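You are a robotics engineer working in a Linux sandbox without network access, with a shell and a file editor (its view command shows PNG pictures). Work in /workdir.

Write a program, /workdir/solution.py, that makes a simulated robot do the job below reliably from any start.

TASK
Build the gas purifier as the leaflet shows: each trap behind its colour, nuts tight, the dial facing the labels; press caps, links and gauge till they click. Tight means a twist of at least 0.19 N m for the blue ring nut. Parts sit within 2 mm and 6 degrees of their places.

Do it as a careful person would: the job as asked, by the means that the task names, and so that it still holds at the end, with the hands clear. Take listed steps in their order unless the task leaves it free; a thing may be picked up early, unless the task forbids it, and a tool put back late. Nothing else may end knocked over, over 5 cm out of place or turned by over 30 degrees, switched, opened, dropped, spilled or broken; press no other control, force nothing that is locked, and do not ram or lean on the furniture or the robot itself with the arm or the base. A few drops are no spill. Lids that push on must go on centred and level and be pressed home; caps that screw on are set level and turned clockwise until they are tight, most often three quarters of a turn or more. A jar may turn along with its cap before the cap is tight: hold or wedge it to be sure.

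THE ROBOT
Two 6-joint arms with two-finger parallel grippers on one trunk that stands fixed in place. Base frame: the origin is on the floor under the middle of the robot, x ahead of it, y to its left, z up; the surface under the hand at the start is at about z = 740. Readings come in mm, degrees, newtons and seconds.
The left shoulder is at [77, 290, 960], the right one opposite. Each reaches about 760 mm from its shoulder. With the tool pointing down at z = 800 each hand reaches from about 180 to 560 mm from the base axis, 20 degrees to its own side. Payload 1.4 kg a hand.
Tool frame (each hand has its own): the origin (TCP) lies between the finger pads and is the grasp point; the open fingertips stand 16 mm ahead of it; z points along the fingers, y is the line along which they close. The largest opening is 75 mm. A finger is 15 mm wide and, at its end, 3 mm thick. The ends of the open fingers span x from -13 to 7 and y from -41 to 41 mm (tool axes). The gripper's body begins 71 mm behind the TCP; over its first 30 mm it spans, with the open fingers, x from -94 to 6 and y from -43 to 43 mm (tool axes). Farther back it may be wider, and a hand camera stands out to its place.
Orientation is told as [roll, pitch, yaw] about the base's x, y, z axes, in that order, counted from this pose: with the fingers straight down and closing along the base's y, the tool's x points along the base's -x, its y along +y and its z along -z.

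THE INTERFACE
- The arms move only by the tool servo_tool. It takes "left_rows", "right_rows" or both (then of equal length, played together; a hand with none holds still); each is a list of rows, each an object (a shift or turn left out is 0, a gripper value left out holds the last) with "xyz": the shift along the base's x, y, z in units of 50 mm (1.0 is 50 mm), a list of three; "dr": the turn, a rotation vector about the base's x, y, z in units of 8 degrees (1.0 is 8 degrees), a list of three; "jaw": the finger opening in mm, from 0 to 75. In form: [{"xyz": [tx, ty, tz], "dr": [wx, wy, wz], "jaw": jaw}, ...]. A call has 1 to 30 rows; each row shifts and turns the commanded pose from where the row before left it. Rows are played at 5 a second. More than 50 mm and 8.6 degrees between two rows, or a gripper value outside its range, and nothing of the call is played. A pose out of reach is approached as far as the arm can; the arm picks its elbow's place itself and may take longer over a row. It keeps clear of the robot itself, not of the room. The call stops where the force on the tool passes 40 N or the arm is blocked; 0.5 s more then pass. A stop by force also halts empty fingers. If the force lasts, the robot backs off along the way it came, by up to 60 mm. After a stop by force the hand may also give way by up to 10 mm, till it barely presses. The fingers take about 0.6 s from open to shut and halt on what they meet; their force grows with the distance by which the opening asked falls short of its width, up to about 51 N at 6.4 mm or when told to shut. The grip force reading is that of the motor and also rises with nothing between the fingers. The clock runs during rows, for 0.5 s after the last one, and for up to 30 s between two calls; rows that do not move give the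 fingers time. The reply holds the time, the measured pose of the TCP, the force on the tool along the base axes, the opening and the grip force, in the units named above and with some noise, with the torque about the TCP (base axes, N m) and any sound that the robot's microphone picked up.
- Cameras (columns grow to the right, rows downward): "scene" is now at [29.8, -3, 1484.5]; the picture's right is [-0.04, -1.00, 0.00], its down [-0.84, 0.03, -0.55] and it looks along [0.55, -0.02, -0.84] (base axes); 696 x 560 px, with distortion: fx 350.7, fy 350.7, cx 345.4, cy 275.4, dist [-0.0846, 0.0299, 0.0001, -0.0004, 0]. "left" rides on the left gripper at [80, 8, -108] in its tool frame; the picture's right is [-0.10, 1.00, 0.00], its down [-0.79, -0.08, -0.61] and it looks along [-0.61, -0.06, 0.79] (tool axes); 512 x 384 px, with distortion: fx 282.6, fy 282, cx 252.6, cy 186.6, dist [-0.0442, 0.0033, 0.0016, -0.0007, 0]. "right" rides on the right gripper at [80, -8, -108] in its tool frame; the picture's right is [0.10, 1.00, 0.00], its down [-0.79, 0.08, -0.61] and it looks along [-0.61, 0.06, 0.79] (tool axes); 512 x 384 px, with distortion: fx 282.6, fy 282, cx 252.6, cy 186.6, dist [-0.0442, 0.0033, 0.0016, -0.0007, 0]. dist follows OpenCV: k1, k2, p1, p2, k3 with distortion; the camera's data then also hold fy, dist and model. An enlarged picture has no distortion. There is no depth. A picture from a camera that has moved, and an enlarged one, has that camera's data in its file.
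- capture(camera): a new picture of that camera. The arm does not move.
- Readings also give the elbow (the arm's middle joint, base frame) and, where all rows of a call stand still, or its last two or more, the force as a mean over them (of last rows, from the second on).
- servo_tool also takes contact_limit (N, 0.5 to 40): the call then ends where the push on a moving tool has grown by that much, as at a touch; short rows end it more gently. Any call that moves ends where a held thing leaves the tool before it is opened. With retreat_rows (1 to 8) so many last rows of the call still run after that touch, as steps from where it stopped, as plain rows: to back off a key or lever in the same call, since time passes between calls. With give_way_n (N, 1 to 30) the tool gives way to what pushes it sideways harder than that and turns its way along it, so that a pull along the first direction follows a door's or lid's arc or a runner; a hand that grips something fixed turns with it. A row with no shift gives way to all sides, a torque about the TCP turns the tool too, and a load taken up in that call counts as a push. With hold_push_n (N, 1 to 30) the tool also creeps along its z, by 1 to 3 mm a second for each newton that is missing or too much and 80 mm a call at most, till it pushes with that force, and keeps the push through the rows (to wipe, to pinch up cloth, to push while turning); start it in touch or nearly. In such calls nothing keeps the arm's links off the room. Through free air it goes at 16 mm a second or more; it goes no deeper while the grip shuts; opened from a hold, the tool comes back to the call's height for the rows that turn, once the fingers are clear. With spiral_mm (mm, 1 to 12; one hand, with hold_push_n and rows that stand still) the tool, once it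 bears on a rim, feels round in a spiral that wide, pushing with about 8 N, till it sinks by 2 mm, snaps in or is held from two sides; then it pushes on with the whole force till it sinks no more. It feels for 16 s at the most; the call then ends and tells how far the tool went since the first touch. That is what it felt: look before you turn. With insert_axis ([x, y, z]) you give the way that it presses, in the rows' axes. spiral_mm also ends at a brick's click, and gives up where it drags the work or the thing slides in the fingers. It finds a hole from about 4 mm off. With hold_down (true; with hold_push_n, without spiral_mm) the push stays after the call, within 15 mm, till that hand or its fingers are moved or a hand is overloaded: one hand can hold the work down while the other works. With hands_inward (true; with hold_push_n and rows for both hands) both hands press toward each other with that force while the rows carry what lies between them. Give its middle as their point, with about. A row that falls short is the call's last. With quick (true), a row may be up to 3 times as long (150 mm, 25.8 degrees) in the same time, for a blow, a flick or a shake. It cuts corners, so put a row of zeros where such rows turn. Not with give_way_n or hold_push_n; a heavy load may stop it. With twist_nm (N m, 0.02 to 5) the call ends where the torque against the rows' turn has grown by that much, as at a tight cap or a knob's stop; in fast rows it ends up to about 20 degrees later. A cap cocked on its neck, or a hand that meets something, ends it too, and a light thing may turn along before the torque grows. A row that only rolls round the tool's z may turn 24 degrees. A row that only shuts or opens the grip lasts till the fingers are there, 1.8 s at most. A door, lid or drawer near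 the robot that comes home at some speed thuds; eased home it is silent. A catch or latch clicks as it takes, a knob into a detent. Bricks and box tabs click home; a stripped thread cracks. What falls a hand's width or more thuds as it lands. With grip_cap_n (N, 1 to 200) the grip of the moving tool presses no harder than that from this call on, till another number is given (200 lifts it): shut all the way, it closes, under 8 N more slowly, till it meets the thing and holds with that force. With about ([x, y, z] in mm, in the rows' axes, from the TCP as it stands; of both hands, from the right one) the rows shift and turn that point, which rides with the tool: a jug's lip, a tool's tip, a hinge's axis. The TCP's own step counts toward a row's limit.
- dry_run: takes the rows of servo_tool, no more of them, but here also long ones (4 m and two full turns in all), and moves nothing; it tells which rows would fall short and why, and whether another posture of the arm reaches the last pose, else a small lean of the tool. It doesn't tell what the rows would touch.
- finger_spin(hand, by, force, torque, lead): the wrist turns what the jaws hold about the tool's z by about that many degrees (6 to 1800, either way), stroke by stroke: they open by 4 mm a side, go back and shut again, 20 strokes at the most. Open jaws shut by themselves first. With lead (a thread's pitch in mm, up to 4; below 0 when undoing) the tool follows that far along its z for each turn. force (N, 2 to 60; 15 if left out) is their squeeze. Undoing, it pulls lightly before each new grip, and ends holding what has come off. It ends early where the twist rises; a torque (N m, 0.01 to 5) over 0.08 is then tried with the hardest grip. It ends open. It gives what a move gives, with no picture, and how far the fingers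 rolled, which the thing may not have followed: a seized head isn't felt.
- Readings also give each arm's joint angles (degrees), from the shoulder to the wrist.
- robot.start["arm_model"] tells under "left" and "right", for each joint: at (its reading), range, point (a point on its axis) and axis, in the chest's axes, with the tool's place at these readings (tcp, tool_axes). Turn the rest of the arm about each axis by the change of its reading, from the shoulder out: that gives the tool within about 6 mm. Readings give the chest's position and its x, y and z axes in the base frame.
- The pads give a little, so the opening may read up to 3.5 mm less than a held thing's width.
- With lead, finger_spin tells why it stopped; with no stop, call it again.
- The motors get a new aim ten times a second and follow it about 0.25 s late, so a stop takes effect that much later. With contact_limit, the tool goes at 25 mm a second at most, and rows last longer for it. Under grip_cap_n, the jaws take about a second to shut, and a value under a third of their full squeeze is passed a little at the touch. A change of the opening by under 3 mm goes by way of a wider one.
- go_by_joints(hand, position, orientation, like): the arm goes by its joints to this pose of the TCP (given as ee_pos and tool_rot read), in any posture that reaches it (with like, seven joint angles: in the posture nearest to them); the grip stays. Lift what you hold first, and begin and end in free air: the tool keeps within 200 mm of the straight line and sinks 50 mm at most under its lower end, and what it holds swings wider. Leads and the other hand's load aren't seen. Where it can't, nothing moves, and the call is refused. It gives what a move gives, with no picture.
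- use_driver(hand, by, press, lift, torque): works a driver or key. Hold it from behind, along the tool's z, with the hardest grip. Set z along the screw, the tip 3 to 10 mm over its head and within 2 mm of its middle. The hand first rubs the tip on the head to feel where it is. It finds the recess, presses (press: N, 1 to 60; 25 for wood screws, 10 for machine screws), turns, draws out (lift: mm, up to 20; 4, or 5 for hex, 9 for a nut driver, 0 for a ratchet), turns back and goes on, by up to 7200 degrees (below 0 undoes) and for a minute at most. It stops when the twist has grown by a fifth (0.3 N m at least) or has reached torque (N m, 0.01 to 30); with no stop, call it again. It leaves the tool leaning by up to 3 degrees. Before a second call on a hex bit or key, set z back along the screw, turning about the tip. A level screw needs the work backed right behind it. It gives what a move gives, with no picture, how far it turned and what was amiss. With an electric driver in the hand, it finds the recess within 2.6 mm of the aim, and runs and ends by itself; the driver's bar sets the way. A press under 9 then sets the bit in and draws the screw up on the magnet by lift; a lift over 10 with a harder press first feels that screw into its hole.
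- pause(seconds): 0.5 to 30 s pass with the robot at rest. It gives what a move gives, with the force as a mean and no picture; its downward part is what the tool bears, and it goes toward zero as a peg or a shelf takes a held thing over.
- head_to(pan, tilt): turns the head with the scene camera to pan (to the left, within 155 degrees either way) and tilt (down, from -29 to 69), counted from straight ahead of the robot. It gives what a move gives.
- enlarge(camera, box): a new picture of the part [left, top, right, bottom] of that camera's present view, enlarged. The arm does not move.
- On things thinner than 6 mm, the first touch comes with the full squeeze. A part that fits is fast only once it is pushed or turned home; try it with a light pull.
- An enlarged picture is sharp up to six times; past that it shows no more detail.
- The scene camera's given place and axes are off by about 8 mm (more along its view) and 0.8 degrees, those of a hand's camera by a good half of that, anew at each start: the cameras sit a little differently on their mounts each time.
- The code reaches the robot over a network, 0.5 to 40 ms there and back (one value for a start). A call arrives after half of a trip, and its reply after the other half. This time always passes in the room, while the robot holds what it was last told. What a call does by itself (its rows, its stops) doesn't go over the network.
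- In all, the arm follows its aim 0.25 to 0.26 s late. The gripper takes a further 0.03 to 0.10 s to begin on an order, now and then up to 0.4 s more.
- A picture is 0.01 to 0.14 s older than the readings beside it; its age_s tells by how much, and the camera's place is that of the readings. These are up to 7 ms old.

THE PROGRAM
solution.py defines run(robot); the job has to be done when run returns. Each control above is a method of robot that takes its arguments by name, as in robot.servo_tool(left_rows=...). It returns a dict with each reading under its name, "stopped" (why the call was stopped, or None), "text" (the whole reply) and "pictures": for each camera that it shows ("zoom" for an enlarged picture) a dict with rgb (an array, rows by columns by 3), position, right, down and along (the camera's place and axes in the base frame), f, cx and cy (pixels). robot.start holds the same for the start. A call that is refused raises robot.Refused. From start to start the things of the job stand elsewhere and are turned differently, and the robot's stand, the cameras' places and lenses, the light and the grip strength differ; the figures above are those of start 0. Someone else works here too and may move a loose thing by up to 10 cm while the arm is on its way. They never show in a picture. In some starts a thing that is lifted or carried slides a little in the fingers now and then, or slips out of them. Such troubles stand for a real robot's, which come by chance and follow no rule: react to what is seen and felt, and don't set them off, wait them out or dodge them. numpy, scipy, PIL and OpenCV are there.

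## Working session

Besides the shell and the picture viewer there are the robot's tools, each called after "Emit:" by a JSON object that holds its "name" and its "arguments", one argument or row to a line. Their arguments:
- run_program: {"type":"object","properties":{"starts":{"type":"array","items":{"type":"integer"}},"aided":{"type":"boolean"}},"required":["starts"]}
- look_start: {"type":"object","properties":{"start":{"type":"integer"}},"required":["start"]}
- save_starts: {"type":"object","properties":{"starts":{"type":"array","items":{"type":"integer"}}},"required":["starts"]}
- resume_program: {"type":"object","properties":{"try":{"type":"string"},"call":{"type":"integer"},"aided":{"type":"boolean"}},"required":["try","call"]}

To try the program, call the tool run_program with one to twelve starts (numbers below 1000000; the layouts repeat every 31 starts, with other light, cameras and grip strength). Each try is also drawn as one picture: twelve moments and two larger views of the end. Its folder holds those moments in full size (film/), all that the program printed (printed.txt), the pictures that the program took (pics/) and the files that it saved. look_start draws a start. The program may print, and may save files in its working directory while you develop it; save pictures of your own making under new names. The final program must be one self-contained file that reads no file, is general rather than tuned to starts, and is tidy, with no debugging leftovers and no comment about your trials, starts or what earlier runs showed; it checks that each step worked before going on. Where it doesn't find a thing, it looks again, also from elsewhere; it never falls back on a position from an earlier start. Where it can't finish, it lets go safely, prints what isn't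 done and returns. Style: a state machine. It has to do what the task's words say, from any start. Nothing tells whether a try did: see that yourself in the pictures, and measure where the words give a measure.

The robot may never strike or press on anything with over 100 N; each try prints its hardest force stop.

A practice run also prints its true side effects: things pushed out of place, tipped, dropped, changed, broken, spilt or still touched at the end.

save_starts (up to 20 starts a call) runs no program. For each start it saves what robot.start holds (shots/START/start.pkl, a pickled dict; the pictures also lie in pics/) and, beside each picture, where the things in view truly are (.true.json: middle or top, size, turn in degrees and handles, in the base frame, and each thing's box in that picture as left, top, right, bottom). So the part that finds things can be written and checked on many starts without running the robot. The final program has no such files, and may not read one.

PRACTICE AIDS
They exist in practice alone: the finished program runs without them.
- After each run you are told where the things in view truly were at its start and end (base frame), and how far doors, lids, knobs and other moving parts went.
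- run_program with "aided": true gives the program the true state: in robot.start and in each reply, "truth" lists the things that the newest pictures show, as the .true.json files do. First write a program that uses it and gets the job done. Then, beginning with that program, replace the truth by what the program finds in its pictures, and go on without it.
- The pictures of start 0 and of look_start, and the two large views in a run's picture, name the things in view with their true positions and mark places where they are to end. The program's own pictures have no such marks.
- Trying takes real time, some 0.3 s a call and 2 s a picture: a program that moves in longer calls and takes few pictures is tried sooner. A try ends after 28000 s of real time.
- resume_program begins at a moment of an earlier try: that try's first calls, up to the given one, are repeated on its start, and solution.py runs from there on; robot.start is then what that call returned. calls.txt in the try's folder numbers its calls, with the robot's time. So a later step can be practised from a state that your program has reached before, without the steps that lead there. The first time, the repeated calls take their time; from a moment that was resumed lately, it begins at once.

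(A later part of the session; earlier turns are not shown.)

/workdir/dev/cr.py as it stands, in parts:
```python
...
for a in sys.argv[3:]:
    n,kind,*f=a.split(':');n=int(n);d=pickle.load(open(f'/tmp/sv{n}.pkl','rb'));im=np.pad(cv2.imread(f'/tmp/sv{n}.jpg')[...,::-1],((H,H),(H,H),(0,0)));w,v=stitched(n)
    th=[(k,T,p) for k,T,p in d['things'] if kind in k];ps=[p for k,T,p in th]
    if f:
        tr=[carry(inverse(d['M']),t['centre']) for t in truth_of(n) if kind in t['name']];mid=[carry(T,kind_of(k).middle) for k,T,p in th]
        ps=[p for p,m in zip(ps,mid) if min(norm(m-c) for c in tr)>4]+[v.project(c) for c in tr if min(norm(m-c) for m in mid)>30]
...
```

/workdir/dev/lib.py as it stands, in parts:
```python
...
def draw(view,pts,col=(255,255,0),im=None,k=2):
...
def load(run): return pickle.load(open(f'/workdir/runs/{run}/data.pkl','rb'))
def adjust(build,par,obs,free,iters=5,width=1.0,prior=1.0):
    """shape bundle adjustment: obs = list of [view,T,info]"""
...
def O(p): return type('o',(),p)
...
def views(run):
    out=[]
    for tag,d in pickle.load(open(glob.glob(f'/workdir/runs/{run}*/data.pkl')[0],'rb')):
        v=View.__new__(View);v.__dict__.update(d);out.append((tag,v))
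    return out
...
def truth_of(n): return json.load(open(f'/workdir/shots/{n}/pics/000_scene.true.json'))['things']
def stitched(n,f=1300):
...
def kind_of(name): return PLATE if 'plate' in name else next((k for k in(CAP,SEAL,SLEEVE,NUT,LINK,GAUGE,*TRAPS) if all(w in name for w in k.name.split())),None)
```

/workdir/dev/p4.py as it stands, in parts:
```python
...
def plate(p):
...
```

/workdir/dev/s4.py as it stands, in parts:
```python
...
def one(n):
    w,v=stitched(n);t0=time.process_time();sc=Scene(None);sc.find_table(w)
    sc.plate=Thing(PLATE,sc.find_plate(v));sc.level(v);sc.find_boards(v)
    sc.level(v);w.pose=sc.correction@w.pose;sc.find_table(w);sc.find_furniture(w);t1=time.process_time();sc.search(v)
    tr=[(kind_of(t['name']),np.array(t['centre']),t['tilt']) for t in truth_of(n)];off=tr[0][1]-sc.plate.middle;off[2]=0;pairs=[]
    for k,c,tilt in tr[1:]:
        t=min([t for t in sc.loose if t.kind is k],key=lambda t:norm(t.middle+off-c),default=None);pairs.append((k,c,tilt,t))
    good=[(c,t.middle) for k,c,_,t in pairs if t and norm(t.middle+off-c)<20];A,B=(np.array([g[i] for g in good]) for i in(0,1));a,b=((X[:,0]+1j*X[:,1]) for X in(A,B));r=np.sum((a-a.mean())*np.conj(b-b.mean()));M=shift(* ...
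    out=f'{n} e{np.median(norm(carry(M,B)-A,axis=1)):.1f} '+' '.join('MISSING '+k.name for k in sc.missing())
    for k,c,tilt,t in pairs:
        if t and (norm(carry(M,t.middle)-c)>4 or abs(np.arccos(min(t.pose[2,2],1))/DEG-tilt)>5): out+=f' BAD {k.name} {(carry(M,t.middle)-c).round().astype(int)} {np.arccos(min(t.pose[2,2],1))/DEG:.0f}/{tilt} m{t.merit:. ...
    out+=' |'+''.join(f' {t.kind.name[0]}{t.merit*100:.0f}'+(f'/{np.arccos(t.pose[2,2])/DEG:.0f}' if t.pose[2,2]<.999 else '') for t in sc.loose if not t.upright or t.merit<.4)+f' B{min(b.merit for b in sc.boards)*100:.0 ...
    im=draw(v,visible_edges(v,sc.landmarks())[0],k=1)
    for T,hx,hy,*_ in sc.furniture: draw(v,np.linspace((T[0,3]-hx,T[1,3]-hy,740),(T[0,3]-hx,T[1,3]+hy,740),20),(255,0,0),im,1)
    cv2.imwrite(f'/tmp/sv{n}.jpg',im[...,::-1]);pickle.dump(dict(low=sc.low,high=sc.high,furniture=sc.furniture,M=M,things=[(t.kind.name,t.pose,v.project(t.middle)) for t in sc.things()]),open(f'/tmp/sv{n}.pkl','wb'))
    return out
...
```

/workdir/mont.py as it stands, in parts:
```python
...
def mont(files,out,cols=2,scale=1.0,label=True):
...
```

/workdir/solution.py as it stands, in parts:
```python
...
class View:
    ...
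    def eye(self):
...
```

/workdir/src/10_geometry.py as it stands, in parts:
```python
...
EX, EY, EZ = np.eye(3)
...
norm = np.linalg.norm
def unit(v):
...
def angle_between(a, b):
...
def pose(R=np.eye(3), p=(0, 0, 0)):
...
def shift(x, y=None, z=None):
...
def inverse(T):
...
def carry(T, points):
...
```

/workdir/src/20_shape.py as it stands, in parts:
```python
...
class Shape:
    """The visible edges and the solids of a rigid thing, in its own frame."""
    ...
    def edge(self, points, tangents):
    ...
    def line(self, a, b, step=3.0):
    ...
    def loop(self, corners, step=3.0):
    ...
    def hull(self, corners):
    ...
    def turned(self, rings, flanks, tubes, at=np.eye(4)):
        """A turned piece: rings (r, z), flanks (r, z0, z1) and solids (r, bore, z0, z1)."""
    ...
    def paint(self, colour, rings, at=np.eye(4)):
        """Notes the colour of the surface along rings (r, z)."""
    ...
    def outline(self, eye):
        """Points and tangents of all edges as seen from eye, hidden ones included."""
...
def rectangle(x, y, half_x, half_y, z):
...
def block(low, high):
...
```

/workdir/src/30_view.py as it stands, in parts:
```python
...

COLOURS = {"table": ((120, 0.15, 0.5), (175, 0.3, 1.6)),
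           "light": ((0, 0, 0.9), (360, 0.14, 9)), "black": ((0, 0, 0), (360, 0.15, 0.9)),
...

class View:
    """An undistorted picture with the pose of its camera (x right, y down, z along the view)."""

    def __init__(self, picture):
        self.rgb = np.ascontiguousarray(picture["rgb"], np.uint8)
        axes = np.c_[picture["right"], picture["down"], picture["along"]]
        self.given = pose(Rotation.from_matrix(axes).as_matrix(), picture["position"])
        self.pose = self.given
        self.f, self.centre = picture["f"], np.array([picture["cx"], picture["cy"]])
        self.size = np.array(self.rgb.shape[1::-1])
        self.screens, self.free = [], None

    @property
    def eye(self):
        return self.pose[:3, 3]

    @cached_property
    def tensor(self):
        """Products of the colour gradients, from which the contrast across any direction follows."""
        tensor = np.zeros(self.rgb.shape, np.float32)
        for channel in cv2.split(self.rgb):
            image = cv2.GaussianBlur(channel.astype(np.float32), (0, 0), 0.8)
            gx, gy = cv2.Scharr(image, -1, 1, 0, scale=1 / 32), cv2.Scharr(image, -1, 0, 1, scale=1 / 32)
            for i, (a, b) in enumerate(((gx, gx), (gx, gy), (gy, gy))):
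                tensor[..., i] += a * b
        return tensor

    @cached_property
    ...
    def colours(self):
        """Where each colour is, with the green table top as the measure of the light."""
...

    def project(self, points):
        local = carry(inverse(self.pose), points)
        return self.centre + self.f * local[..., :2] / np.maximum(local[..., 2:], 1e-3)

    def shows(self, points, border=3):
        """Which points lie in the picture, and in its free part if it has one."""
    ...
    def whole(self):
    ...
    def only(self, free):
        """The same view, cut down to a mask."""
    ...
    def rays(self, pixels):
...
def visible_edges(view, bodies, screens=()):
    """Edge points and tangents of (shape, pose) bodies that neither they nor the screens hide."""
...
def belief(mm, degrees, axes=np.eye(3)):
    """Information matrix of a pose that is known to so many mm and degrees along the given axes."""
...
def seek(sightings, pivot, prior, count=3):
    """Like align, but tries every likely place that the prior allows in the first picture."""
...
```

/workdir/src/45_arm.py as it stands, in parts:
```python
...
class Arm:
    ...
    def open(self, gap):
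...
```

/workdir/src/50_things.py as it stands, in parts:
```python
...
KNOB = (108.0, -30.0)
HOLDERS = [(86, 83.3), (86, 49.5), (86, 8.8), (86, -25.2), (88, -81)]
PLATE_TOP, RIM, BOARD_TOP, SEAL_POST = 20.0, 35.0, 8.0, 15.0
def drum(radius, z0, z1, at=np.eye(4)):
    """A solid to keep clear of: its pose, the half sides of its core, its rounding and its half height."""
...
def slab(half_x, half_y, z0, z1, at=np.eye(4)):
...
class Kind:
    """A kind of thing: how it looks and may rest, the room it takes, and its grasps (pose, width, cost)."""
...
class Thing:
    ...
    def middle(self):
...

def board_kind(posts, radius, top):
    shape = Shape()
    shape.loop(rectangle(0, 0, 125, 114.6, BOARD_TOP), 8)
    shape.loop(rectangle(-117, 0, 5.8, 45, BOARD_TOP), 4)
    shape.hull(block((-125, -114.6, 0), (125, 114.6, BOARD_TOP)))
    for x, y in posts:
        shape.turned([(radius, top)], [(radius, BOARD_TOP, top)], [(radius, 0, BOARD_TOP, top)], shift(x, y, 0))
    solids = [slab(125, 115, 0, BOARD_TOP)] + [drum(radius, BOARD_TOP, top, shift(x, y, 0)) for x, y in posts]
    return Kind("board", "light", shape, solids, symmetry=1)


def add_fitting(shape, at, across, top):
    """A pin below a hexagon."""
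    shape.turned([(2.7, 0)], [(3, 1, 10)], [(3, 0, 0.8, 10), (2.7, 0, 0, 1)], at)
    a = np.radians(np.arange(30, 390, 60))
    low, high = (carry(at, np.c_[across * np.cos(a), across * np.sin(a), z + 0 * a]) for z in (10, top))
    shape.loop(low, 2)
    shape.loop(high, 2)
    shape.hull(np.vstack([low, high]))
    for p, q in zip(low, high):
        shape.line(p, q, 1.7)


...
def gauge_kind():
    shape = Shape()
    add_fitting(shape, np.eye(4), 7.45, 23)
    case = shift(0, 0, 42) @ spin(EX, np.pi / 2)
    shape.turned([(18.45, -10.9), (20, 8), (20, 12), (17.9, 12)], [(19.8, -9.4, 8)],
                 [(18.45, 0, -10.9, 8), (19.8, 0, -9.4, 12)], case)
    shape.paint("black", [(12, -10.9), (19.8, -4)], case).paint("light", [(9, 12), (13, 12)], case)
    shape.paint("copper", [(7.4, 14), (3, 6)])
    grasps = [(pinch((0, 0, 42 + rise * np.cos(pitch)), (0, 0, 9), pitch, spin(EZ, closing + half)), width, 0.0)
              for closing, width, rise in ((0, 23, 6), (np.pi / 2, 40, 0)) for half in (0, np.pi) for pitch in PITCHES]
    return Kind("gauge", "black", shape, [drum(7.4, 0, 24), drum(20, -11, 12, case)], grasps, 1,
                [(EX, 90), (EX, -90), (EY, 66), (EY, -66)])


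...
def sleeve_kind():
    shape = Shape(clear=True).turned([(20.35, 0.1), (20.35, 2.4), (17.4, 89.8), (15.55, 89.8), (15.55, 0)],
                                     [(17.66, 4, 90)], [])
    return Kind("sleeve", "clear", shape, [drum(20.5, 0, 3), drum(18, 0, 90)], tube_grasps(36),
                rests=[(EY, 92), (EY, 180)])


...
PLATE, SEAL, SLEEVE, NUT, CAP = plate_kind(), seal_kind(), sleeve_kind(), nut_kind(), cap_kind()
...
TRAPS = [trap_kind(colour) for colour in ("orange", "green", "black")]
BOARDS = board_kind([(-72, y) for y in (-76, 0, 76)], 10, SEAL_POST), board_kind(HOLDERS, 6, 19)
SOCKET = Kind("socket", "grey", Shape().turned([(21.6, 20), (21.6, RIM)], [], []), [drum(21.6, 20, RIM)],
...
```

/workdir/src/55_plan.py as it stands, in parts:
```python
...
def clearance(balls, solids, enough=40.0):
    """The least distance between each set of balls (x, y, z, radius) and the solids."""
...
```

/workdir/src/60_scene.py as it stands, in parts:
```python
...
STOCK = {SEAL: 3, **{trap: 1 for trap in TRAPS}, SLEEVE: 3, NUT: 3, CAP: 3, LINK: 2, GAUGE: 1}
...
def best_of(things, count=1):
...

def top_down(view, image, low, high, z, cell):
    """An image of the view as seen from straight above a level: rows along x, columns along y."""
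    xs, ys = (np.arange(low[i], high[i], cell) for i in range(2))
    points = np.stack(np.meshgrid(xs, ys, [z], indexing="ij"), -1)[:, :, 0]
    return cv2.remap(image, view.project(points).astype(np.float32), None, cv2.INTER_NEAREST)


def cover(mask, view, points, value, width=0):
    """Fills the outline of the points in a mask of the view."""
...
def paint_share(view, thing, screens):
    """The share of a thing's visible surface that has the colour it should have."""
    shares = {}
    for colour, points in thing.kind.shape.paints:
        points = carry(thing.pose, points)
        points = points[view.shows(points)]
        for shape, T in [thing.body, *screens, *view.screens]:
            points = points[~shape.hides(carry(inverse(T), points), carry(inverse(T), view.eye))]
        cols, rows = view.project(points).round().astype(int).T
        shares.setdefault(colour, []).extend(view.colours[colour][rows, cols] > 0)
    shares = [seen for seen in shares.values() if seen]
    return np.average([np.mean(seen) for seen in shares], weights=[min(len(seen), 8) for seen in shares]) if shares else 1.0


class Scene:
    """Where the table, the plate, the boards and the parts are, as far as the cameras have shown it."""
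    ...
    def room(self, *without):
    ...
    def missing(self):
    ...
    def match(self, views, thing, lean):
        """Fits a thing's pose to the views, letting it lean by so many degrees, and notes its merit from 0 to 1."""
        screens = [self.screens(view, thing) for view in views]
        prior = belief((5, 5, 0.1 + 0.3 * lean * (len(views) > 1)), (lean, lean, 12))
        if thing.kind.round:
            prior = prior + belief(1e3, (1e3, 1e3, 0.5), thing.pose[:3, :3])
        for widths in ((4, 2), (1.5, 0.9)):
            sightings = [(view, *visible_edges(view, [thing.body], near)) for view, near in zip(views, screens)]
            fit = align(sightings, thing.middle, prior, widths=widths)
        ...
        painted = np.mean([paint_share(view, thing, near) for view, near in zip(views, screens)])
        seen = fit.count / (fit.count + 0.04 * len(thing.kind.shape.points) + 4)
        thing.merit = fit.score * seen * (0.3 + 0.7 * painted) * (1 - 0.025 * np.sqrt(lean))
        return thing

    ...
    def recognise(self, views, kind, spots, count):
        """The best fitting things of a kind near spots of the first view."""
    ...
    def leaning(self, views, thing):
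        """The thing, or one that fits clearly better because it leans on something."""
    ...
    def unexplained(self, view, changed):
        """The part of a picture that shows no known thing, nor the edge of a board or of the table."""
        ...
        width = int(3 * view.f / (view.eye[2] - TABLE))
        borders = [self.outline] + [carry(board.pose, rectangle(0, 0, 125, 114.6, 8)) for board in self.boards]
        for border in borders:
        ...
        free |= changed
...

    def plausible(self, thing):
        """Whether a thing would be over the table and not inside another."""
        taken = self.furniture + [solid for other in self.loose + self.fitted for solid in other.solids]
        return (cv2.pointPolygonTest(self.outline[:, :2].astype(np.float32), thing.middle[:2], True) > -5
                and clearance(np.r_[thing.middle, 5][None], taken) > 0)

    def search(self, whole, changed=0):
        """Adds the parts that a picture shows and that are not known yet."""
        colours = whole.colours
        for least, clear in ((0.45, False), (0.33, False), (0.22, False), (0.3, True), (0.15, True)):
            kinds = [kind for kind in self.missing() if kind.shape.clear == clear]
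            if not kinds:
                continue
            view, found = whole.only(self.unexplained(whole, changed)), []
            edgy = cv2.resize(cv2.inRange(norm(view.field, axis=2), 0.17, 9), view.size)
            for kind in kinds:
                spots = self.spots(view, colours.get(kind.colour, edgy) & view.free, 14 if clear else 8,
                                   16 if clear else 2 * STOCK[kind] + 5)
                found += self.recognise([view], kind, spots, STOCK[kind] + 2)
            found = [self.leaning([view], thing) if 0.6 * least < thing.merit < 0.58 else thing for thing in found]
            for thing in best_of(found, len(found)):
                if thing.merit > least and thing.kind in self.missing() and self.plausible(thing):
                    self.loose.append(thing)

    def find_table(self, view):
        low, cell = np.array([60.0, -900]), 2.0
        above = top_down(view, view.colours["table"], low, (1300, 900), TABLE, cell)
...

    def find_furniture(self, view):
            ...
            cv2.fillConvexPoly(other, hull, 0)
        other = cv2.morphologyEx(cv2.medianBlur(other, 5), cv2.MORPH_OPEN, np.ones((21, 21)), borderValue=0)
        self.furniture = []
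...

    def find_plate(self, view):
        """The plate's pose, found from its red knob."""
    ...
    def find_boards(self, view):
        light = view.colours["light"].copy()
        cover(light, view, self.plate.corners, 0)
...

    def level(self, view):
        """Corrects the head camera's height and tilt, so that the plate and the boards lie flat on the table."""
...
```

View /tmp/a.jpg

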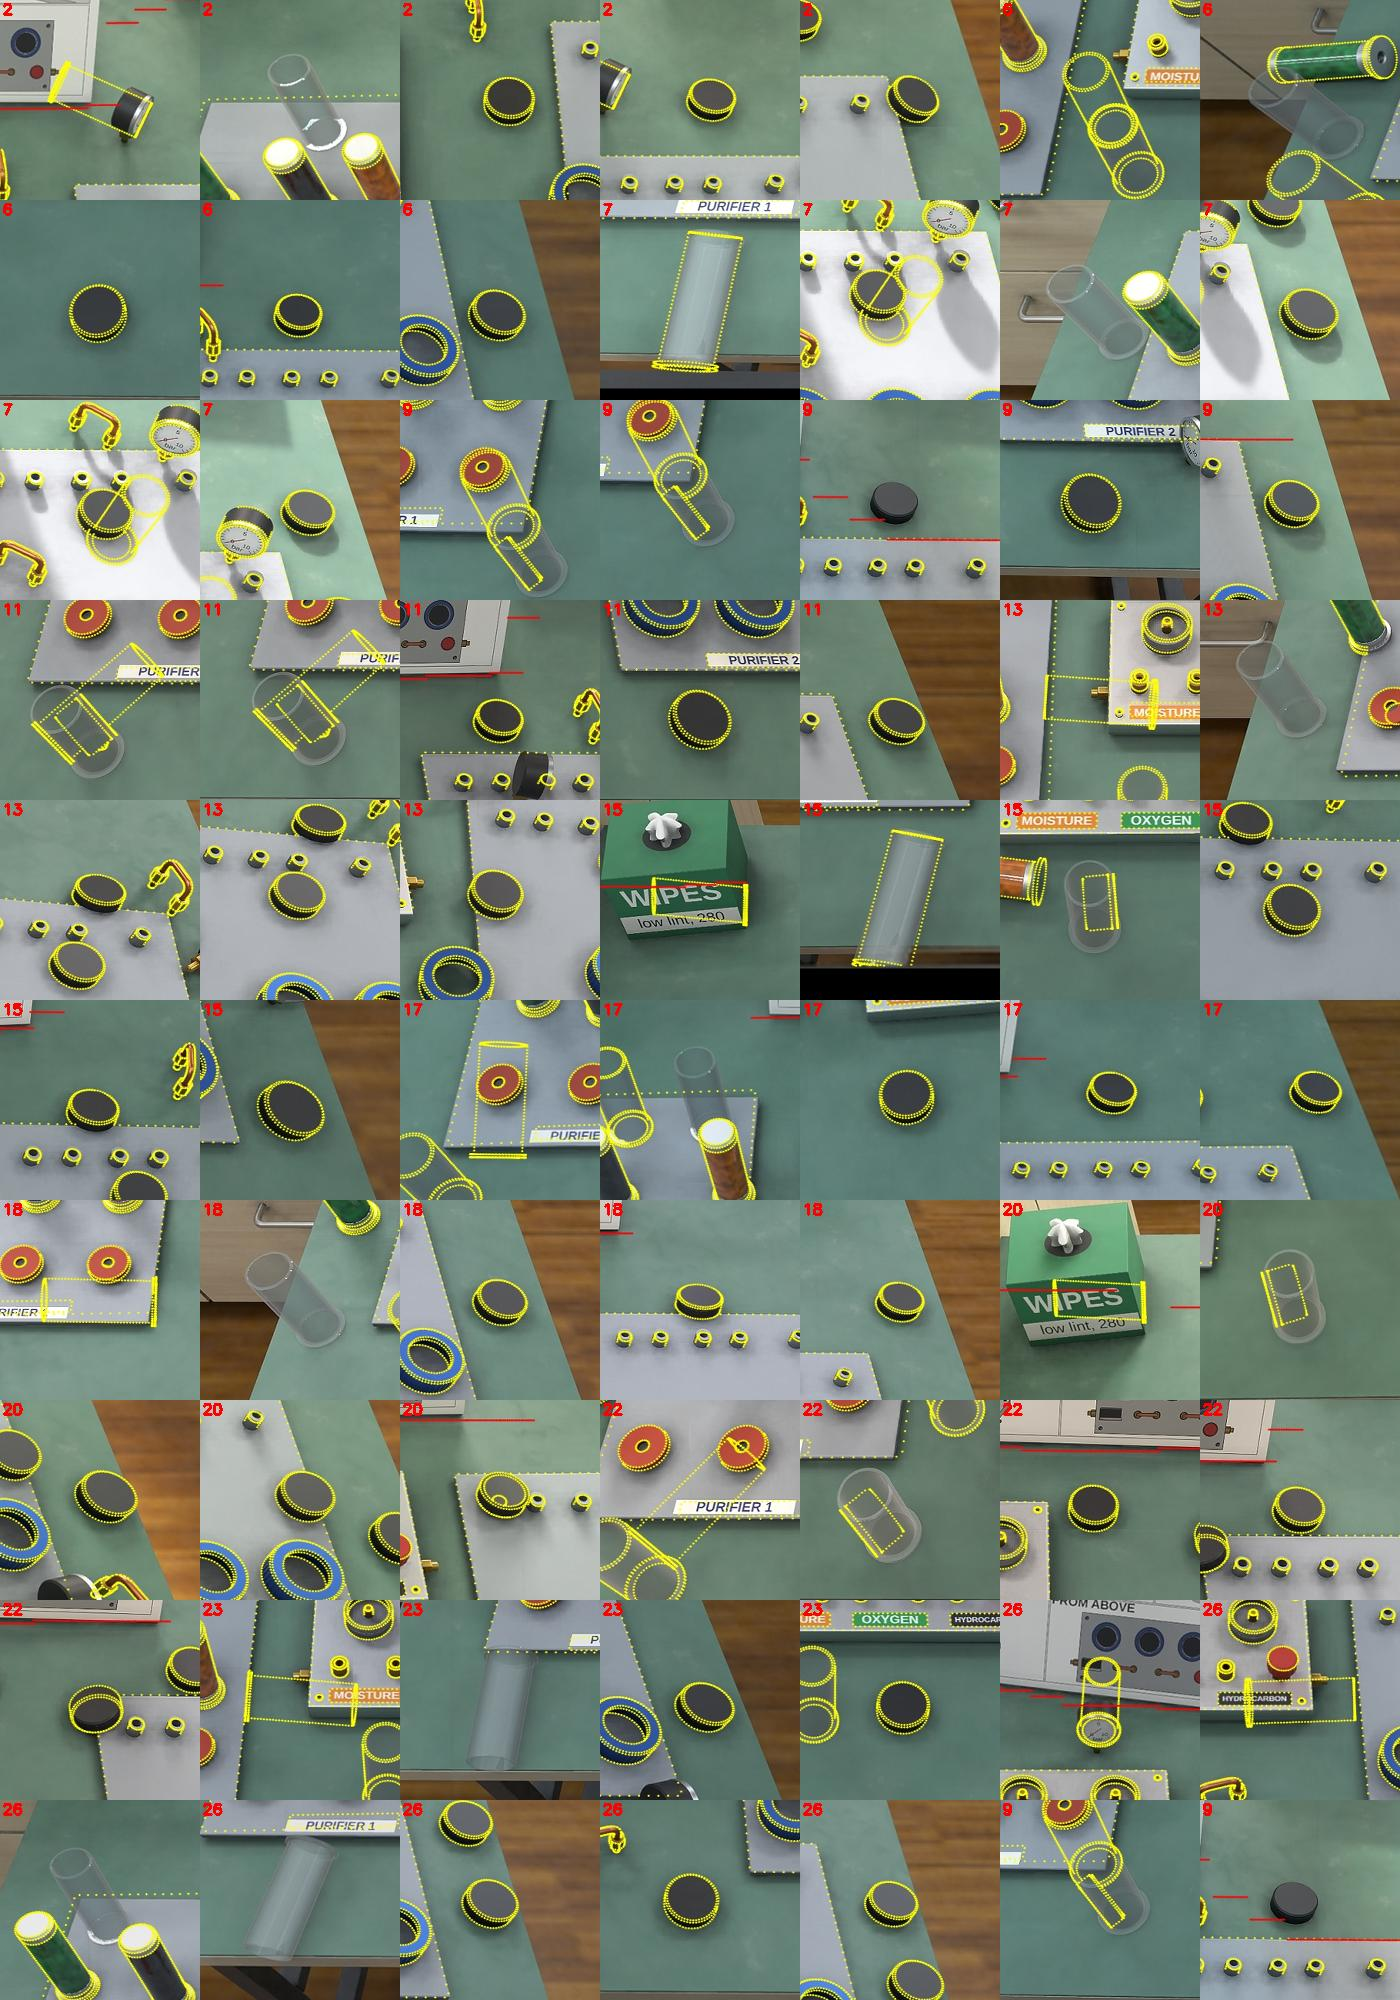

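```bash
cd /workdir/dev && sed -i "s/if kind in t\['name'\]\]/if kind in kind_of(t['name']).name]/" cr.py && cat > b1.py <<'E'
from lib import *
import multiprocessing as mp
def one(n):
    w,v=stitched(n);d=pickle.load(open(f'/tmp/sv{n}.pkl','rb'));sc=Scene(None);sc.find_table(w);sc.plate=Thing(PLATE,sc.find_plate(v));sc.level(v)
    rgb = cv2.GaussianBlur(v.rgb, (0, 0), 1).astype(np.float32);sample = rgb[::6, ::6].copy()
    green = cv2.inRange(cv2.cvtColor(sample, cv2.COLOR_RGB2HSV), (105.0, 0.12, 30.0), (178.0, 0.4, 250.0)) > 0
    rgb *= (0.79, 1, 0.89) / np.median(sample[green], 0);hsv = cv2.cvtColor(rgb, cv2.COLOR_RGB2HSV);out=[]
    def get(p):
        x,y=p.astype(int);c=np.median(rgb[y-4:y+5,x-4:x+5],(0,1));return [*np.median(hsv[y-4:y+5,x-4:x+5],(0,1)),c[1]/c[0]-1]
    for t in truth_of(n):
        k=kind_of(t['name'])
        if k in(SLEEVE,CAP,TRAPS[2]): out.append((k.name+('L' if t['tilt']>45 else ''),get(v.project(carry(inverse(d['M']),t['centre'])))))
    for x in np.linspace(sc.low[0]+30,sc.low[0]+650,9):
        for y in (sc.low[1]+35,sc.high[1]-35): out.append(('table',get(v.project((x,y,740)))))
    if n in(7,9): cv2.imwrite(f'/tmp/m{n}.png',np.hstack([w.rgb[130:420,100:600,::-1],cv2.cvtColor(w.colours['table'][130:420,100:600],8)]))
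    return out
with mp.Pool(2) as p: R=sum(p.map(one,range(31)),[])
for k in sorted({r[0] for r in R}):
    A=np.array([r[1] for r in R if r[0]==k]);print(k,len(A));print(np.nanpercentile(A,[0,3,15,50,85,97,100],axis=0).T)
mont(['/tmp/m7.png','/tmp/m9.png'],'/tmp/a.jpg',1,.8)
E
python3 b1.py 2>/dev/null| sed 's/  */ /g'
```

```text
black trap 31
[[205.62 208.27 211.62 216.02 230.37 244.31 266.04]
 [ 0.04 0.04 0.05 0.07 0.08 0.09 0.1 ]
 [ 0.38 0.39 0.4 0.43 0.46 0.49 0.5 ]
 [ -0.05 -0.02 0.01 0.02 0.04 0.05 0.05]]
cap 92
[[ 11.7 15.55 216.25 263.21 314.1 346.92 358.88]
 [ 0.01 0.01 0.02 0.03 0.05 0.06 0.08]
 [ 0.43 0.45 0.48 0.55 0.7 0.77 0.84]
 [ -0.06 -0.04 -0.03 -0.01 0.01 0.03 0.04]]
sleeve 85
[[131.07 143.88 149.34 157.94 167.59 186.88 191.96]
 [ 0.06 0.07 0.09 0.12 0.14 0.15 0.15]
 [ 0.77 0.78 0.82 0.88 0.96 1.08 1.21]
 [ 0.06 0.07 0.1 0.13 0.16 0.18 0.18]]
sleeveL 8
[[169.74 169.83 170.22 174.38 179.78 182.23 182.85]
 [ 0.06 0.06 0.07 0.08 0.08 0.09 0.09]
 [ 1.17 1.18 1.22 1.27 1.35 1.41 1.43]
 [ 0.06 0.06 0.08 0.08 0.09 0.09 0.1 ]]
table 558
[[ 24.76 130.57 142.97 148.31 151.88 246. 297.2 ]
 [ 0.01 0.13 0.18 0.21 0.22 0.44 0.64]
 [ 0.13 0.59 0.74 1.02 1.1 1.2 1.38]
 [ -0.38 -0.05 0.21 0.26 0.28 0.32 0.78]]
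```

View /tmp/a.jpg

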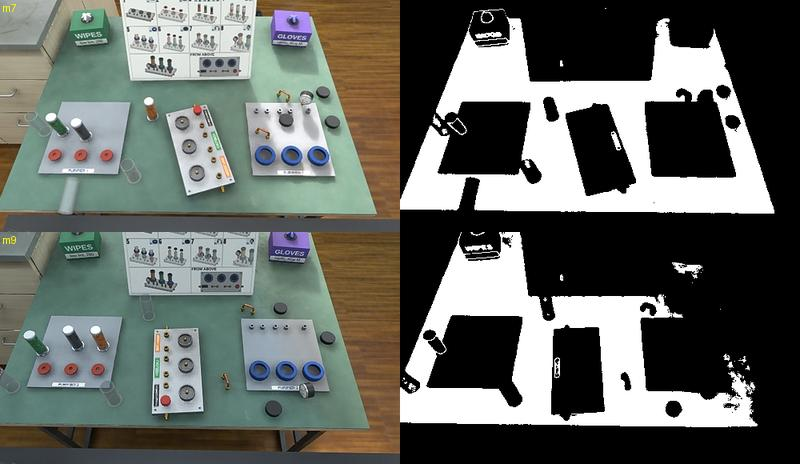

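```bash
cd /workdir && python3 - <<'E'
p='src/30_view.py';s=open(p).read()
a=s.index('COLOURS = ');b=s.index('class View');s=s[:a]+s[b:]
a=s.index('        hsv = cv2.cvtColor(rgb');b=s.index('\n    def project')
s=s[:a]+'''        hue, depth, light = cv2.split(cv2.cvtColor(rgb, cv2.COLOR_RGB2HSV, rgb))
        depth *= light > 0.22
        greenish = depth * ((hue > 95) & (hue < 192))
        return {"table": (greenish > 0.09) & (depth < 0.33) & (light > 0.45), "clear": greenish < 0.17,
                "light": (depth < 0.14) & (light > 0.9) & (greenish < 0.1),
                "black": (depth < 0.15) & (light < 0.95) & (greenish < 0.06),
                "red": (hue < 13) & (depth > 0.48) & (light > 0.5), "green": (greenish > 0.29) & (light < 1.2),
                "orange": (hue > 12) & (hue < 42) & (depth > 0.28) & (light > 0.4),
                "copper": (hue > 7) & (hue < 62) & (depth > 0.3), "blue": (hue > 205) & (hue < 235) & (depth > 0.45)}
'''+s[b:]
open(p,'w').write(s)
p='src/50_things.py';s=open(p).read()
s=s.replace('''[(17.66, 4, 90)], [])
''','''[(17.66, 4, 90)], []).paint("clear", [(9, z) for z in (12, 34, 56, 78)])
''')
open(p,'w').write(s)
p='src/60_scene.py';s=open(p).read()
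s=s.replace('''def top_down(view, image, low, high, z, cell):
    """An image of''','''def top_down(view, mask, low, high, z, cell):
    """A mask of''').replace('cv2.remap(image, view.project(points)','cv2.remap(np.uint8(255) * (mask > 0), view.project(points)')
s=s.replace('view.colours[colour][rows, cols] > 0','view.colours[colour][rows, cols]')
s=s.replace('''        seen = fit.count / (fit.count + 0.04 * len(thing.kind.shape.points) + 4)
''','''        seen = np.sqrt(fit.count / (sum(len(visible_edges(view.whole, [thing.body])[0]) for view in views) + 10))
''').replace("thing.merit = fit.score * seen * (0.3 + 0.7 * painted)","thing.merit = fit.score * seen * (0.2 + 0.8 * painted)")
s=s.replace('''        light = view.colours["light"].copy()''','''        light = view.colours["light"].astype(np.uint8)''')
a=s.index('    def plausible');b=s.index('    def find_table')
s=s[:a]+'''    def plausible(self, thing):
        """Whether a thing would be over the table and not inside another."""
        core = np.c_[carry(thing.pose, np.outer((0.4, 1, 1.6), thing.kind.middle)), np.full(3, 0.2 * thing.kind.middle[2])]
        return (cv2.pointPolygonTest(self.outline[:, :2].astype(np.float32), thing.middle[:2], True) > -5
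                and clearance(core, self.room(thing, *self.boards).solids) > -1)

    def search(self, whole, changed=0):
        """Adds the parts that a picture shows and that are not known yet, the plainest ones first."""
        colours = whole.colours
        for least in (0.47, 0.37, 0.29, 0.22, 0.16):
            if not self.missing():
                break
            view, found = whole.only(self.unexplained(whole, changed)), []
            for kind in self.missing():
                spots = self.spots(view, colours[kind.colour] * view.free, 8, 2 * STOCK[kind] + 6)
                if kind.shape.clear:
                    edgy = cv2.resize(cv2.inRange(norm(view.field, axis=2), 0.12, 9), view.size)
                    spots = self.spots(view, edgy, 14, 36)
                found += self.recognise([view], kind, spots, STOCK[kind] + (7 if kind.shape.clear else 2))
            found = [self.leaning([view], thing) if 0.6 * least < thing.merit < 0.58 and not thing.kind.shape.clear
                     else thing for thing in found]
            for thing in best_of(found, len(found)):
                if thing.merit > least and thing.kind in self.missing() and self.plausible(thing):
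                    self.loose.append(thing)

'''+s[b:]
s=s.replace('cv2.morphologyEx(cv2.medianBlur(other, 5), cv2.MORPH_OPEN','cv2.morphologyEx(cv2.medianBlur(other, 13), cv2.MORPH_OPEN')
open(p,'w').write(s)
p='dev/s4.py';s=open(p).read()
s=s.replace("for k,c,tilt,t in pairs:\n","for k,c,tilt,t in pairs:\n        if t and norm(carry(M,t.middle)-c)>25: out+=f' LOST {k.name}';continue\n").replace("""+f' B{min(b.merit for b in sc.boards)*100:.0f}'""","").replace('t.merit<.4','t.merit<.3')
open(p,'w').write(s)
E
cd dev; time python3 s4.py 2>&1 | tail -31 | sed 's/  */ /g'
```

```text
0 e0.4 MISSING gauge | s50/3 l42/14
1 e1.9 BAD green trap [-1 -4 0] 0/0 m0.55 |
2 e1.0 | g52/65 c56/13 s43/92
3 e0.7 | g62/40
4 e1.2 BAD seal [ 2 2 -6] 2/0 m0.50 BAD seal [ 2 2 -6] 2/0 m0.53 BAD seal [ 2 1 -5] 5/0 m0.51 | s51/5 c56/11 l23/12
5 e0.3 | c62/12 g46/65
6 e3.7 BAD seal [ -6 -10 14] 52/0 m0.52 BAD sleeve [4 1 0] 0/0 m0.46 BAD seal [-3 -5 8] 25/0 m0.56 BAD green trap [-1 -5 5] 98/93 m0.32 BAD seal [-5 -4 11] 40/0 m0.49 BAD cap [2 4 0] 0/0 m0.68 | s56/25 s52/52 s49/40 l39/12 g32/98 g22
7 e2.4 BAD seal [ -5 -11 12] 45/0 m0.50 BAD nut [0 4 0] 0/0 m0.60 BAD nut [-1 4 0] 0/0 m0.62 BAD nut [-1 4 0] 0/0 m0.59 | s50/45 s39/92
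8 e0.9 BAD seal [-7 -7 12] 45/0 m0.50 | s50/45 c54/12
9 e1.6 BAD seal [-6 -5 11] 36/0 m0.50 | s50/36
10 e1.9 BAD seal [-6 -4 10] 34/0 m0.50 | s50/34 g49/65 l41/14
11 e0.7 MISSING gauge BAD sleeve [-5 -2 7] 83/92 m0.35 | s35/83
12 e1.6 BAD seal [ -8 -11 13] 50/0 m0.51 | c63/13 s51/50 c49/13 g17/42
13 e1.6 MISSING gauge BAD green trap [ 5 1 -8] 0/0 m0.52 BAD seal [-6 -2 8] 26/0 m0.56 | n58/10 s56/26 c53/13
14 e0.9 BAD seal [-5 -5 9] 41/0 m0.48 | g55/61 s48/41
15 e1.3 MISSING gauge BAD seal [-4 -5 9] 28/0 m0.55 BAD orange trap [-1 -4 3] 89/92 m0.39 BAD sleeve [ 0 -1 6] 100/92 m0.34 | s55/28 c53/9 o39/89 s34/100
16 e0.7 BAD orange trap [ 4 -3 -5] 107/69 m0.40 | o40/107 g20
17 e0.5 |
18 e0.7 MISSING black trap | g61/67 c61/14 l37/104
19 e1.3 | g26
20 e1.2 BAD cap [-10 5 13] 88/8 m0.41 | c41/88 g28
21 e0.8 BAD orange trap [ 2 -2 -4] 105/73 m0.41 | o41/105 g33/26
22 e1.7 BAD cap [0 1 0] 160/19 m0.46 | c46/160 l42/97 g26
23 e0.2 LOST sleeve | c58/13 g27 s21/84
24 e0.8 | c51/13
25 e1.2 MISSING gauge BAD seal [-5 -4 8] 42/0 m0.51 | s51/42 l33/14
26 e0.6 | s26/94
27 e2.1 BAD seal [ -9 -10 14] 51/0 m0.51 LOST sleeve BAD seal [-8 -5 12] 44/0 m0.49 | s51/51 s49/44 c55/12 l44/90 l33/13 g19 s18/87
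28 e1.2 LOST sleeve | g44/67 s26/91
29 e2.2 BAD seal [-7 -9 13] 48/0 m0.48 BAD seal [-7 -6 12] 44/0 m0.49 | s49/44 s48/48 c59/12 l38/103
30 e0.3 MISSING gauge |
real	6m59.187s
user	13m30.948s
sys	0m1.629s
```

```bash
cd /workdir/dev && cat > b1.py <<'E'
from lib import *
ims=[]
for n in (2,3,5,10,14,18,28,6,12,16,19,20,21,22):
    d=pickle.load(open(f'/tmp/sv{n}.pkl','rb'));im=cv2.imread(f'/tmp/sv{n}.jpg')[...,::-1];w,v=stitched(n)
    x,y=[p for k,T,p in d['things'] if k=='gauge'][0].astype(int);c=np.vstack([I[y-60:y+60,x-60:x+60] for I in(v.rgb,im)]);c=cv2.resize(c,None,fx=1.5,fy=1.5,interpolation=cv2.INTER_CUBIC);cv2.putText(c,str(n),(2,14),0,.5,(255,0,0),2);ims.append(c)
mont(ims,'/tmp/a.jpg',7)
E
python3 b1.py
```

```text
(no output)
```

View /tmp/a.jpg

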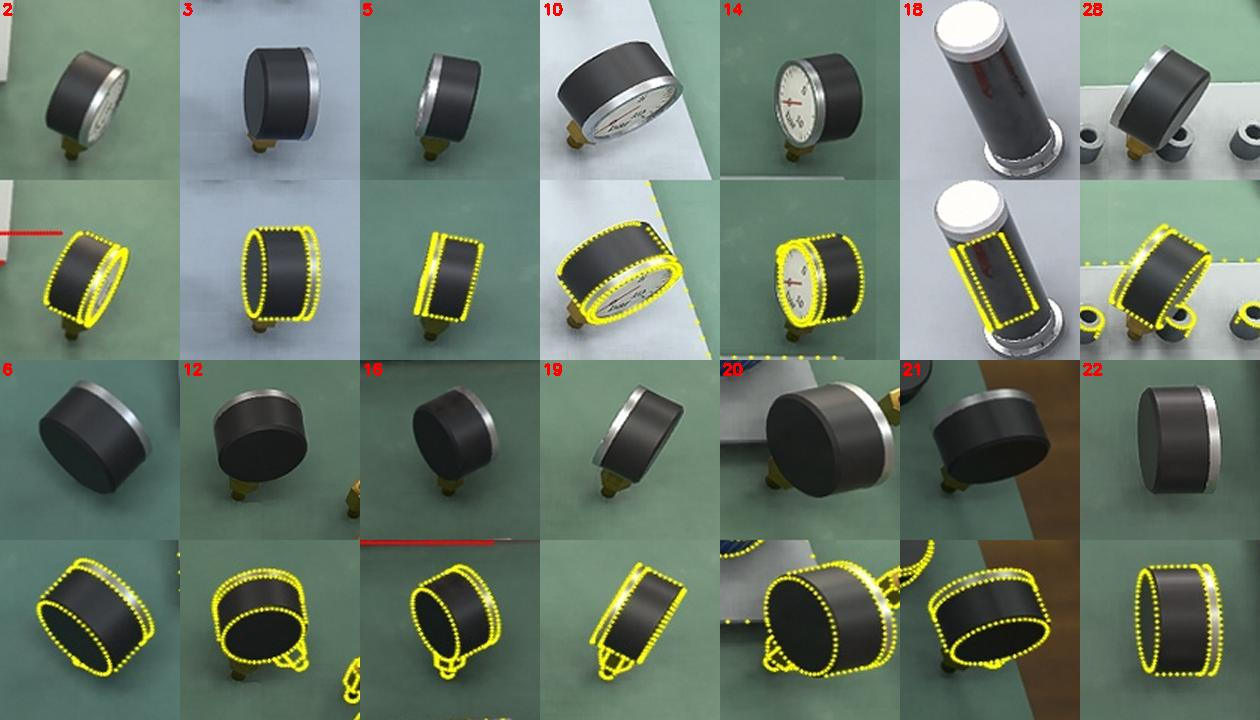

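```bash
cd /workdir/dev && sed -i "s/v.__dict__.update(d);/v.__dict__.update(d);v.free=None;[v.__dict__.pop(k,0) for k in('grain','tensor')];/" lib.py && cat > b1.py <<'E'
from lib import *
def ring(self,radius,z,at=np.eye(4)):
    a=np.arange(24)*2*np.pi/24;radial=np.c_[np.cos(a),np.sin(a),0*a];self.edge(carry(at,radius*radial+z*EZ),np.cross(EZ,radial)@at[:3,:3].T)
Shape.ring=ring
def build(p):
    g=O(p);S=Shape()
    for z,hx,hy in((8,g.hx,g.hy),(g.z0,g.hx,g.hy)):
        r=rectangle(0,0,hx,hy,z)
        for a,b in zip(r,np.roll(r,1,0)): S.line(a,b,norm(b-a)/40)
    S.loop(rectangle(g.lx,0,5.8,45,8),4);S.hull(block((-g.hx,-g.hy,g.z0),(g.hx,g.hy,8)))
    for i,(x,y) in enumerate(HOLDERS): S.turned([(g.r,g.t),(g.ri,g.t),(g.r2,8)],[(g.r2,9,18)],[(g.r,0,8,g.t)],shift(x+(g.dx if i<4 else g.dg),y+p[f'y{i}'],0))
    return S
par=dict(hx=125,hy=114.6,z0=0,lx=-117,r=6,r2=6,ri=3.5,t=20,dx=1,dg=0,**{f'y{i}':0 for i in range(5)});obs=[]
for tag,v in views('016'):
    if tag in('holders','tray2','nut','gauge'):
        T=shift(475,-255,740);I=belief(3,.6);f=seek([(v,*visible_edges(v,[(build(par),T)]))],T[:3,3],I)
        if f.count>250 and f.score>.3: obs.append([v,f.motion@T,I])
print(len(obs));adjust(build,par,obs,list(par),8,1.2,3)
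ims=[draw(v,visible_edges(v,[(build(par),T)])[0],k=1) for v,T,_ in obs[-7:-5]]
c=[(v.project((403,279,750)),v) for t,v in views('028') if t=='wide' and v.shows(np.array([(403,279,750)]),40)[0]];print(len(c))
for p,v in c[:1]: ims.append(v.rgb)
mont(ims,'/tmp/a.jpg',3)
E
python3 b1.py; ls ../runs/02[2-4]*/ | head -70 | tr '\n' ' '
```

```text
10
score 0.631 hx=123.47(0.45) hy=113.67(0.41) z0=-5.92(1.41) lx=-116.16(0.45) r=6.96(0.08) r2=7.01(0.08) ri=3.46(0.06) t=19.71(0.16) dx=0.86(0.36) dg=-0.45(0.39) y0=-0.27(0.35) y1=-0.32(0.26) y2=0.53(0.20) y3=0.65(0.22) y4=0.91(0.34)
7
../runs/022_start9/: calls.txt film film.png log.txt pics printed.txt seals.pkl sleeves.pkl solution.py traps.pkl v000_hover.jpg v001_hand.jpg v002_hover.jpg v003_peck.jpg v004_peck.jpg v005_peck.jpg v006_peck.jpg v007_peck.jpg v008_peck.jpg v009_peck.jpg v010_left.jpg v011_hover.jpg v012_hand.jpg v013_hover.jpg v014_peck.jpg v015_peck.jpg v016_peck.jpg v017_peck.jpg v018_peck.jpg v019_peck.jpg v020_peck.jpg v021_left.jpg v022_hover.jpg v023_hand.jpg v024_hover.jpg v025_peck.jpg v026_peck.jpg v027_peck.jpg v028_peck.jpg v029_peck.jpg v030_peck.jpg v031_peck.jpg v032_left.jpg v033_hover.jpg v034_hand.jpg v035_hover.jpg v036_peck.jpg v037_peck.jpg v038_left.jpg v039_hover.jpg v040_hand.jpg v041_hover.jpg v042_peck.jpg v043_peck.jpg v044_left.jpg v045_hover.jpg v046_hand.jpg v047_hover.jpg v048_peck.jpg v049_peck.jpg v050_left.jpg v051_hover.jpg v052_hand.jpg v053_hover.jpg v054_peck.jpg v055_peck.jpg v056_down.jpg v057_left.jpg v058_hover.jpg 
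```

```bash
cd /workdir && python3 -c "
from mont import *
import cv2
a=cv2.imread('/tmp/a.jpg')[:,:512,::-1].copy();b=cv2.resize(cv2.imread('runs/028_start9/'+sorted(__import__('os').listdir('runs/028_start9'))[0]) if 0 else cv2.imread('/tmp/a.jpg')[:,1024:],None,fx=1,fy=1)[...,::-1].copy()
mont([a,b],'/tmp/b.jpg',2)"
```

```text
(no output)
```

View /tmp/b.jpg

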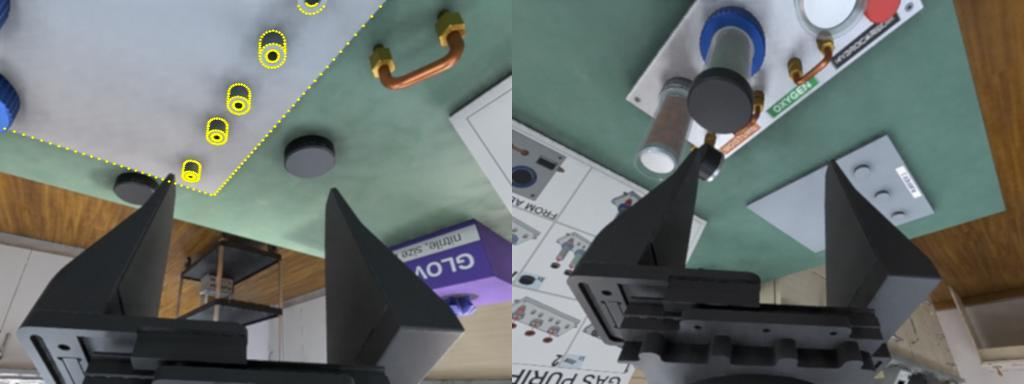

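```bash
cd /workdir && python3 - <<'E'
p='src/50_things.py';s=open(p).read()
s=s.replace('HOLDERS = [(86, 83.3), (86, 49.5), (86, 8.8), (86, -25.2), (88, -81)]','HOLDERS = [(87.6, y) for y in (83.2, 49.2, 9.3, -24.7, -80.2)]\nPOSTS = [(-71.5, y) for y in (-76.0, 0.0, 76.0)]')
a=s.index('def board_kind');b=s.index('def add_fitting')
s=s[:a]+'''def board_kind(posts, holders):
    shape = Shape()
    for corners in rectangle(0, 0, 124.3, 114.3, BOARD_TOP), rectangle(0, 0, 124.3, 114.3, 0):
        shape.loop(corners, 7)
    shape.loop(rectangle(-116.6, 0, 5.8, 45, BOARD_TOP), 4)
    shape.hull(block((-124.3, -114.3, 0), (124.3, 114.3, BOARD_TOP)))
    for x, y in holders:
        shape.turned([(7, 20), (3.5, 20), (7, BOARD_TOP)], [(7, BOARD_TOP, 20)], [(7, 0, BOARD_TOP, 20)], shift(x, y, 0))
    return Kind("board", "light", shape, [slab(125, 115, 0, BOARD_TOP)]
                + [drum(10, BOARD_TOP, SEAL_POST, shift(x, y, 0)) for x, y in posts]
                + [drum(7, BOARD_TOP, 20, shift(x, y, 0)) for x, y in holders], symmetry=1)


'''+s[b:]
s=s.replace('board_kind([(-72, y) for y in (-76, 0, 76)], 10, SEAL_POST), board_kind(HOLDERS, 6, 19)','board_kind(POSTS, []), board_kind([], HOLDERS)')
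s=s.replace('''.paint("light", [(9, 12), (13, 12)], case)
    shape.paint("copper", [(7.4, 14), (3, 6)])''','''.paint("pale", [(9, 12), (13, 12)], case)''')
s=s.replace('''    @property
    def body(self)''','''    @property
    def likelihood(self):
        """Things mostly stand upright, less often lie, and seldom lean far."""
        lean = min(angle_between(self.pose[2, :3], (rest @ T)[2, :3]) for rest in self.kind.rests for T in self.kind.turns)
        return 1.0 if self.upright else (0.93 if self.pose[2, 2] > 0.9 else 0.85) - 0.5 * lean ** 2

    @property
    def body(self)''',1)
open(p,'w').write(s)
p='src/30_view.py';s=open(p).read()
s=s.replace('''(greenish < 0.1),
''','''(greenish < 0.1), "pale": (depth < 0.2) & (light > 0.6),
''')
open(p,'w').write(s)
p='src/60_scene.py';s=open(p).read()
s=s.replace('(1 - 0.025 * np.sqrt(lean))','thing.likelihood')
s=s.replace('''    """The share of a thing's visible surface that has the colour it should have."""''','''    """The share of a thing's visible surface that has its colour, less that of the colour all round it."""''')
s=s.replace('''    return np.average([np.mean(seen) for seen in shares], weights=[min(len(seen), 8) for seen in shares]) if shares else 1.0
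''','''    if not shares:
        return 0.5
    share = np.average([np.mean(seen) for seen in shares], weights=[min(len(seen), 8) for seen in shares])
    hull = cv2.convexHull(view.project(thing.corners + 4 * unit(thing.corners - thing.middle)).astype(np.float32))[:, 0]
    halo = view.eye + view.rays(np.vstack([np.linspace(a, b, int(norm(b - a) / 2) + 1, endpoint=False)
                                           for a, b in zip(hull, np.roll(hull, 1, 0))]))
    cols, rows = view.project(halo[view.shows(halo)]).round().astype(int).T
    return share * (1 - (not thing.kind.shape.clear) * 1.5 * view.colours[thing.kind.colour][rows, cols].sum() / len(halo))
''')
a=s.index('        borders = [self.outline]');b=s.index('    def plausible')
s=s[:a]+'''
        def trace(points, tangents, thickness):
            ends = np.stack([view.project(points + side * 3 * tangents) for side in (-1, 1)], 1)
            cv2.polylines(free, ends.astype(np.int32), False, 0, thickness)

        rim = Shape()
        rim.loop(self.outline, 6)
        trace(*visible_edges(view, [(rim, np.eye(4))]), 3 * width)
        for board in self.boards:
            trace(*visible_edges(view, [board.body]), width)
            cover(free, view, carry(board.pose, rectangle(-117, 0, 6, 45, BOARD_TOP)), 0, width)
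        for T, half_x, half_y, rounding, half_z in self.furniture + self.plate.solids:
            size = np.array([half_x + rounding, half_y + rounding, half_z])
            cover(free, view, carry(T, block(-size, size)), 0, width)
        free |= changed
        for thing in self.loose + self.fitted:
            if thing.kind.shape.clear:
                trace(*visible_edges(view, [thing.body]), width)
            else:
                cover(free, view, thing.corners, 0, width)
        return free

'''+s[b:]
s=s.replace('(0.47, 0.37, 0.29, 0.22, 0.16)','(0.42, 0.3, 0.18)').replace('thing.merit < 0.58 and','thing.merit < 0.55 and')
open(p,'w').write(s)
E
cd dev; time python3 s4.py 2>&1 | tail -31 | sed 's/  */ /g'
```

```text
0 e0.7 MISSING gauge | l42/14
1 e0.8 | g44/64
2 e1.0 | c54/13 s39/92
3 e0.8 | g50/7
4 e0.6 | c57/11 l28/13
5 e0.7 | c63/12
6 e0.9 BAD green trap [-3 -4 5] 97/93 m0.31 | l39/12 g31/97 g24
7 e1.1 | s36/92
8 e0.6 | c63/13
9 e1.0 MISSING gauge |
10 e0.7 | g57/17 l40/14
11 e0.8 MISSING gauge | s32/92
12 e0.9 MISSING gauge | c66/13 c49/13
13 e0.6 MISSING gauge | n62/9 c51/10
14 e0.6 |
15 e0.7 BAD orange trap [-2 -4 3] 89/92 m0.36 BAD sleeve [ 0 -2 6] 99/92 m0.31 | c59/14 o36/89 s31/99
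16 e0.7 BAD orange trap [ 4 -3 -5] 107/69 m0.37 | o37/107 g22
17 e0.5 |
18 e0.5 | c48/14 l33/106
19 e0.5 | g38/62
20 e1.0 BAD cap [-10 5 13] 88/8 m0.22 | c22/88
21 e0.9 BAD orange trap [ 3 -3 -5] 104/73 m0.36 | o36/104 g23
22 e0.9 | c50/18 l38/96 g27
23 e0.3 LOST sleeve | c56/13 g29 s19/83
24 e0.9 | c52/13
25 e0.8 MISSING gauge | l31/14
26 e0.4 LOST sleeve |
27 e0.8 MISSING sleeve LOST sleeve | c56/12 l39/90 l34/13 g27
28 e0.9 MISSING gauge LOST sleeve | l26 s23/90
29 e0.9 | c55/12 l34/108
30 e0.5 MISSING gauge |
real	6m1.726s
user	11m33.425s
sys	0m1.904s
```

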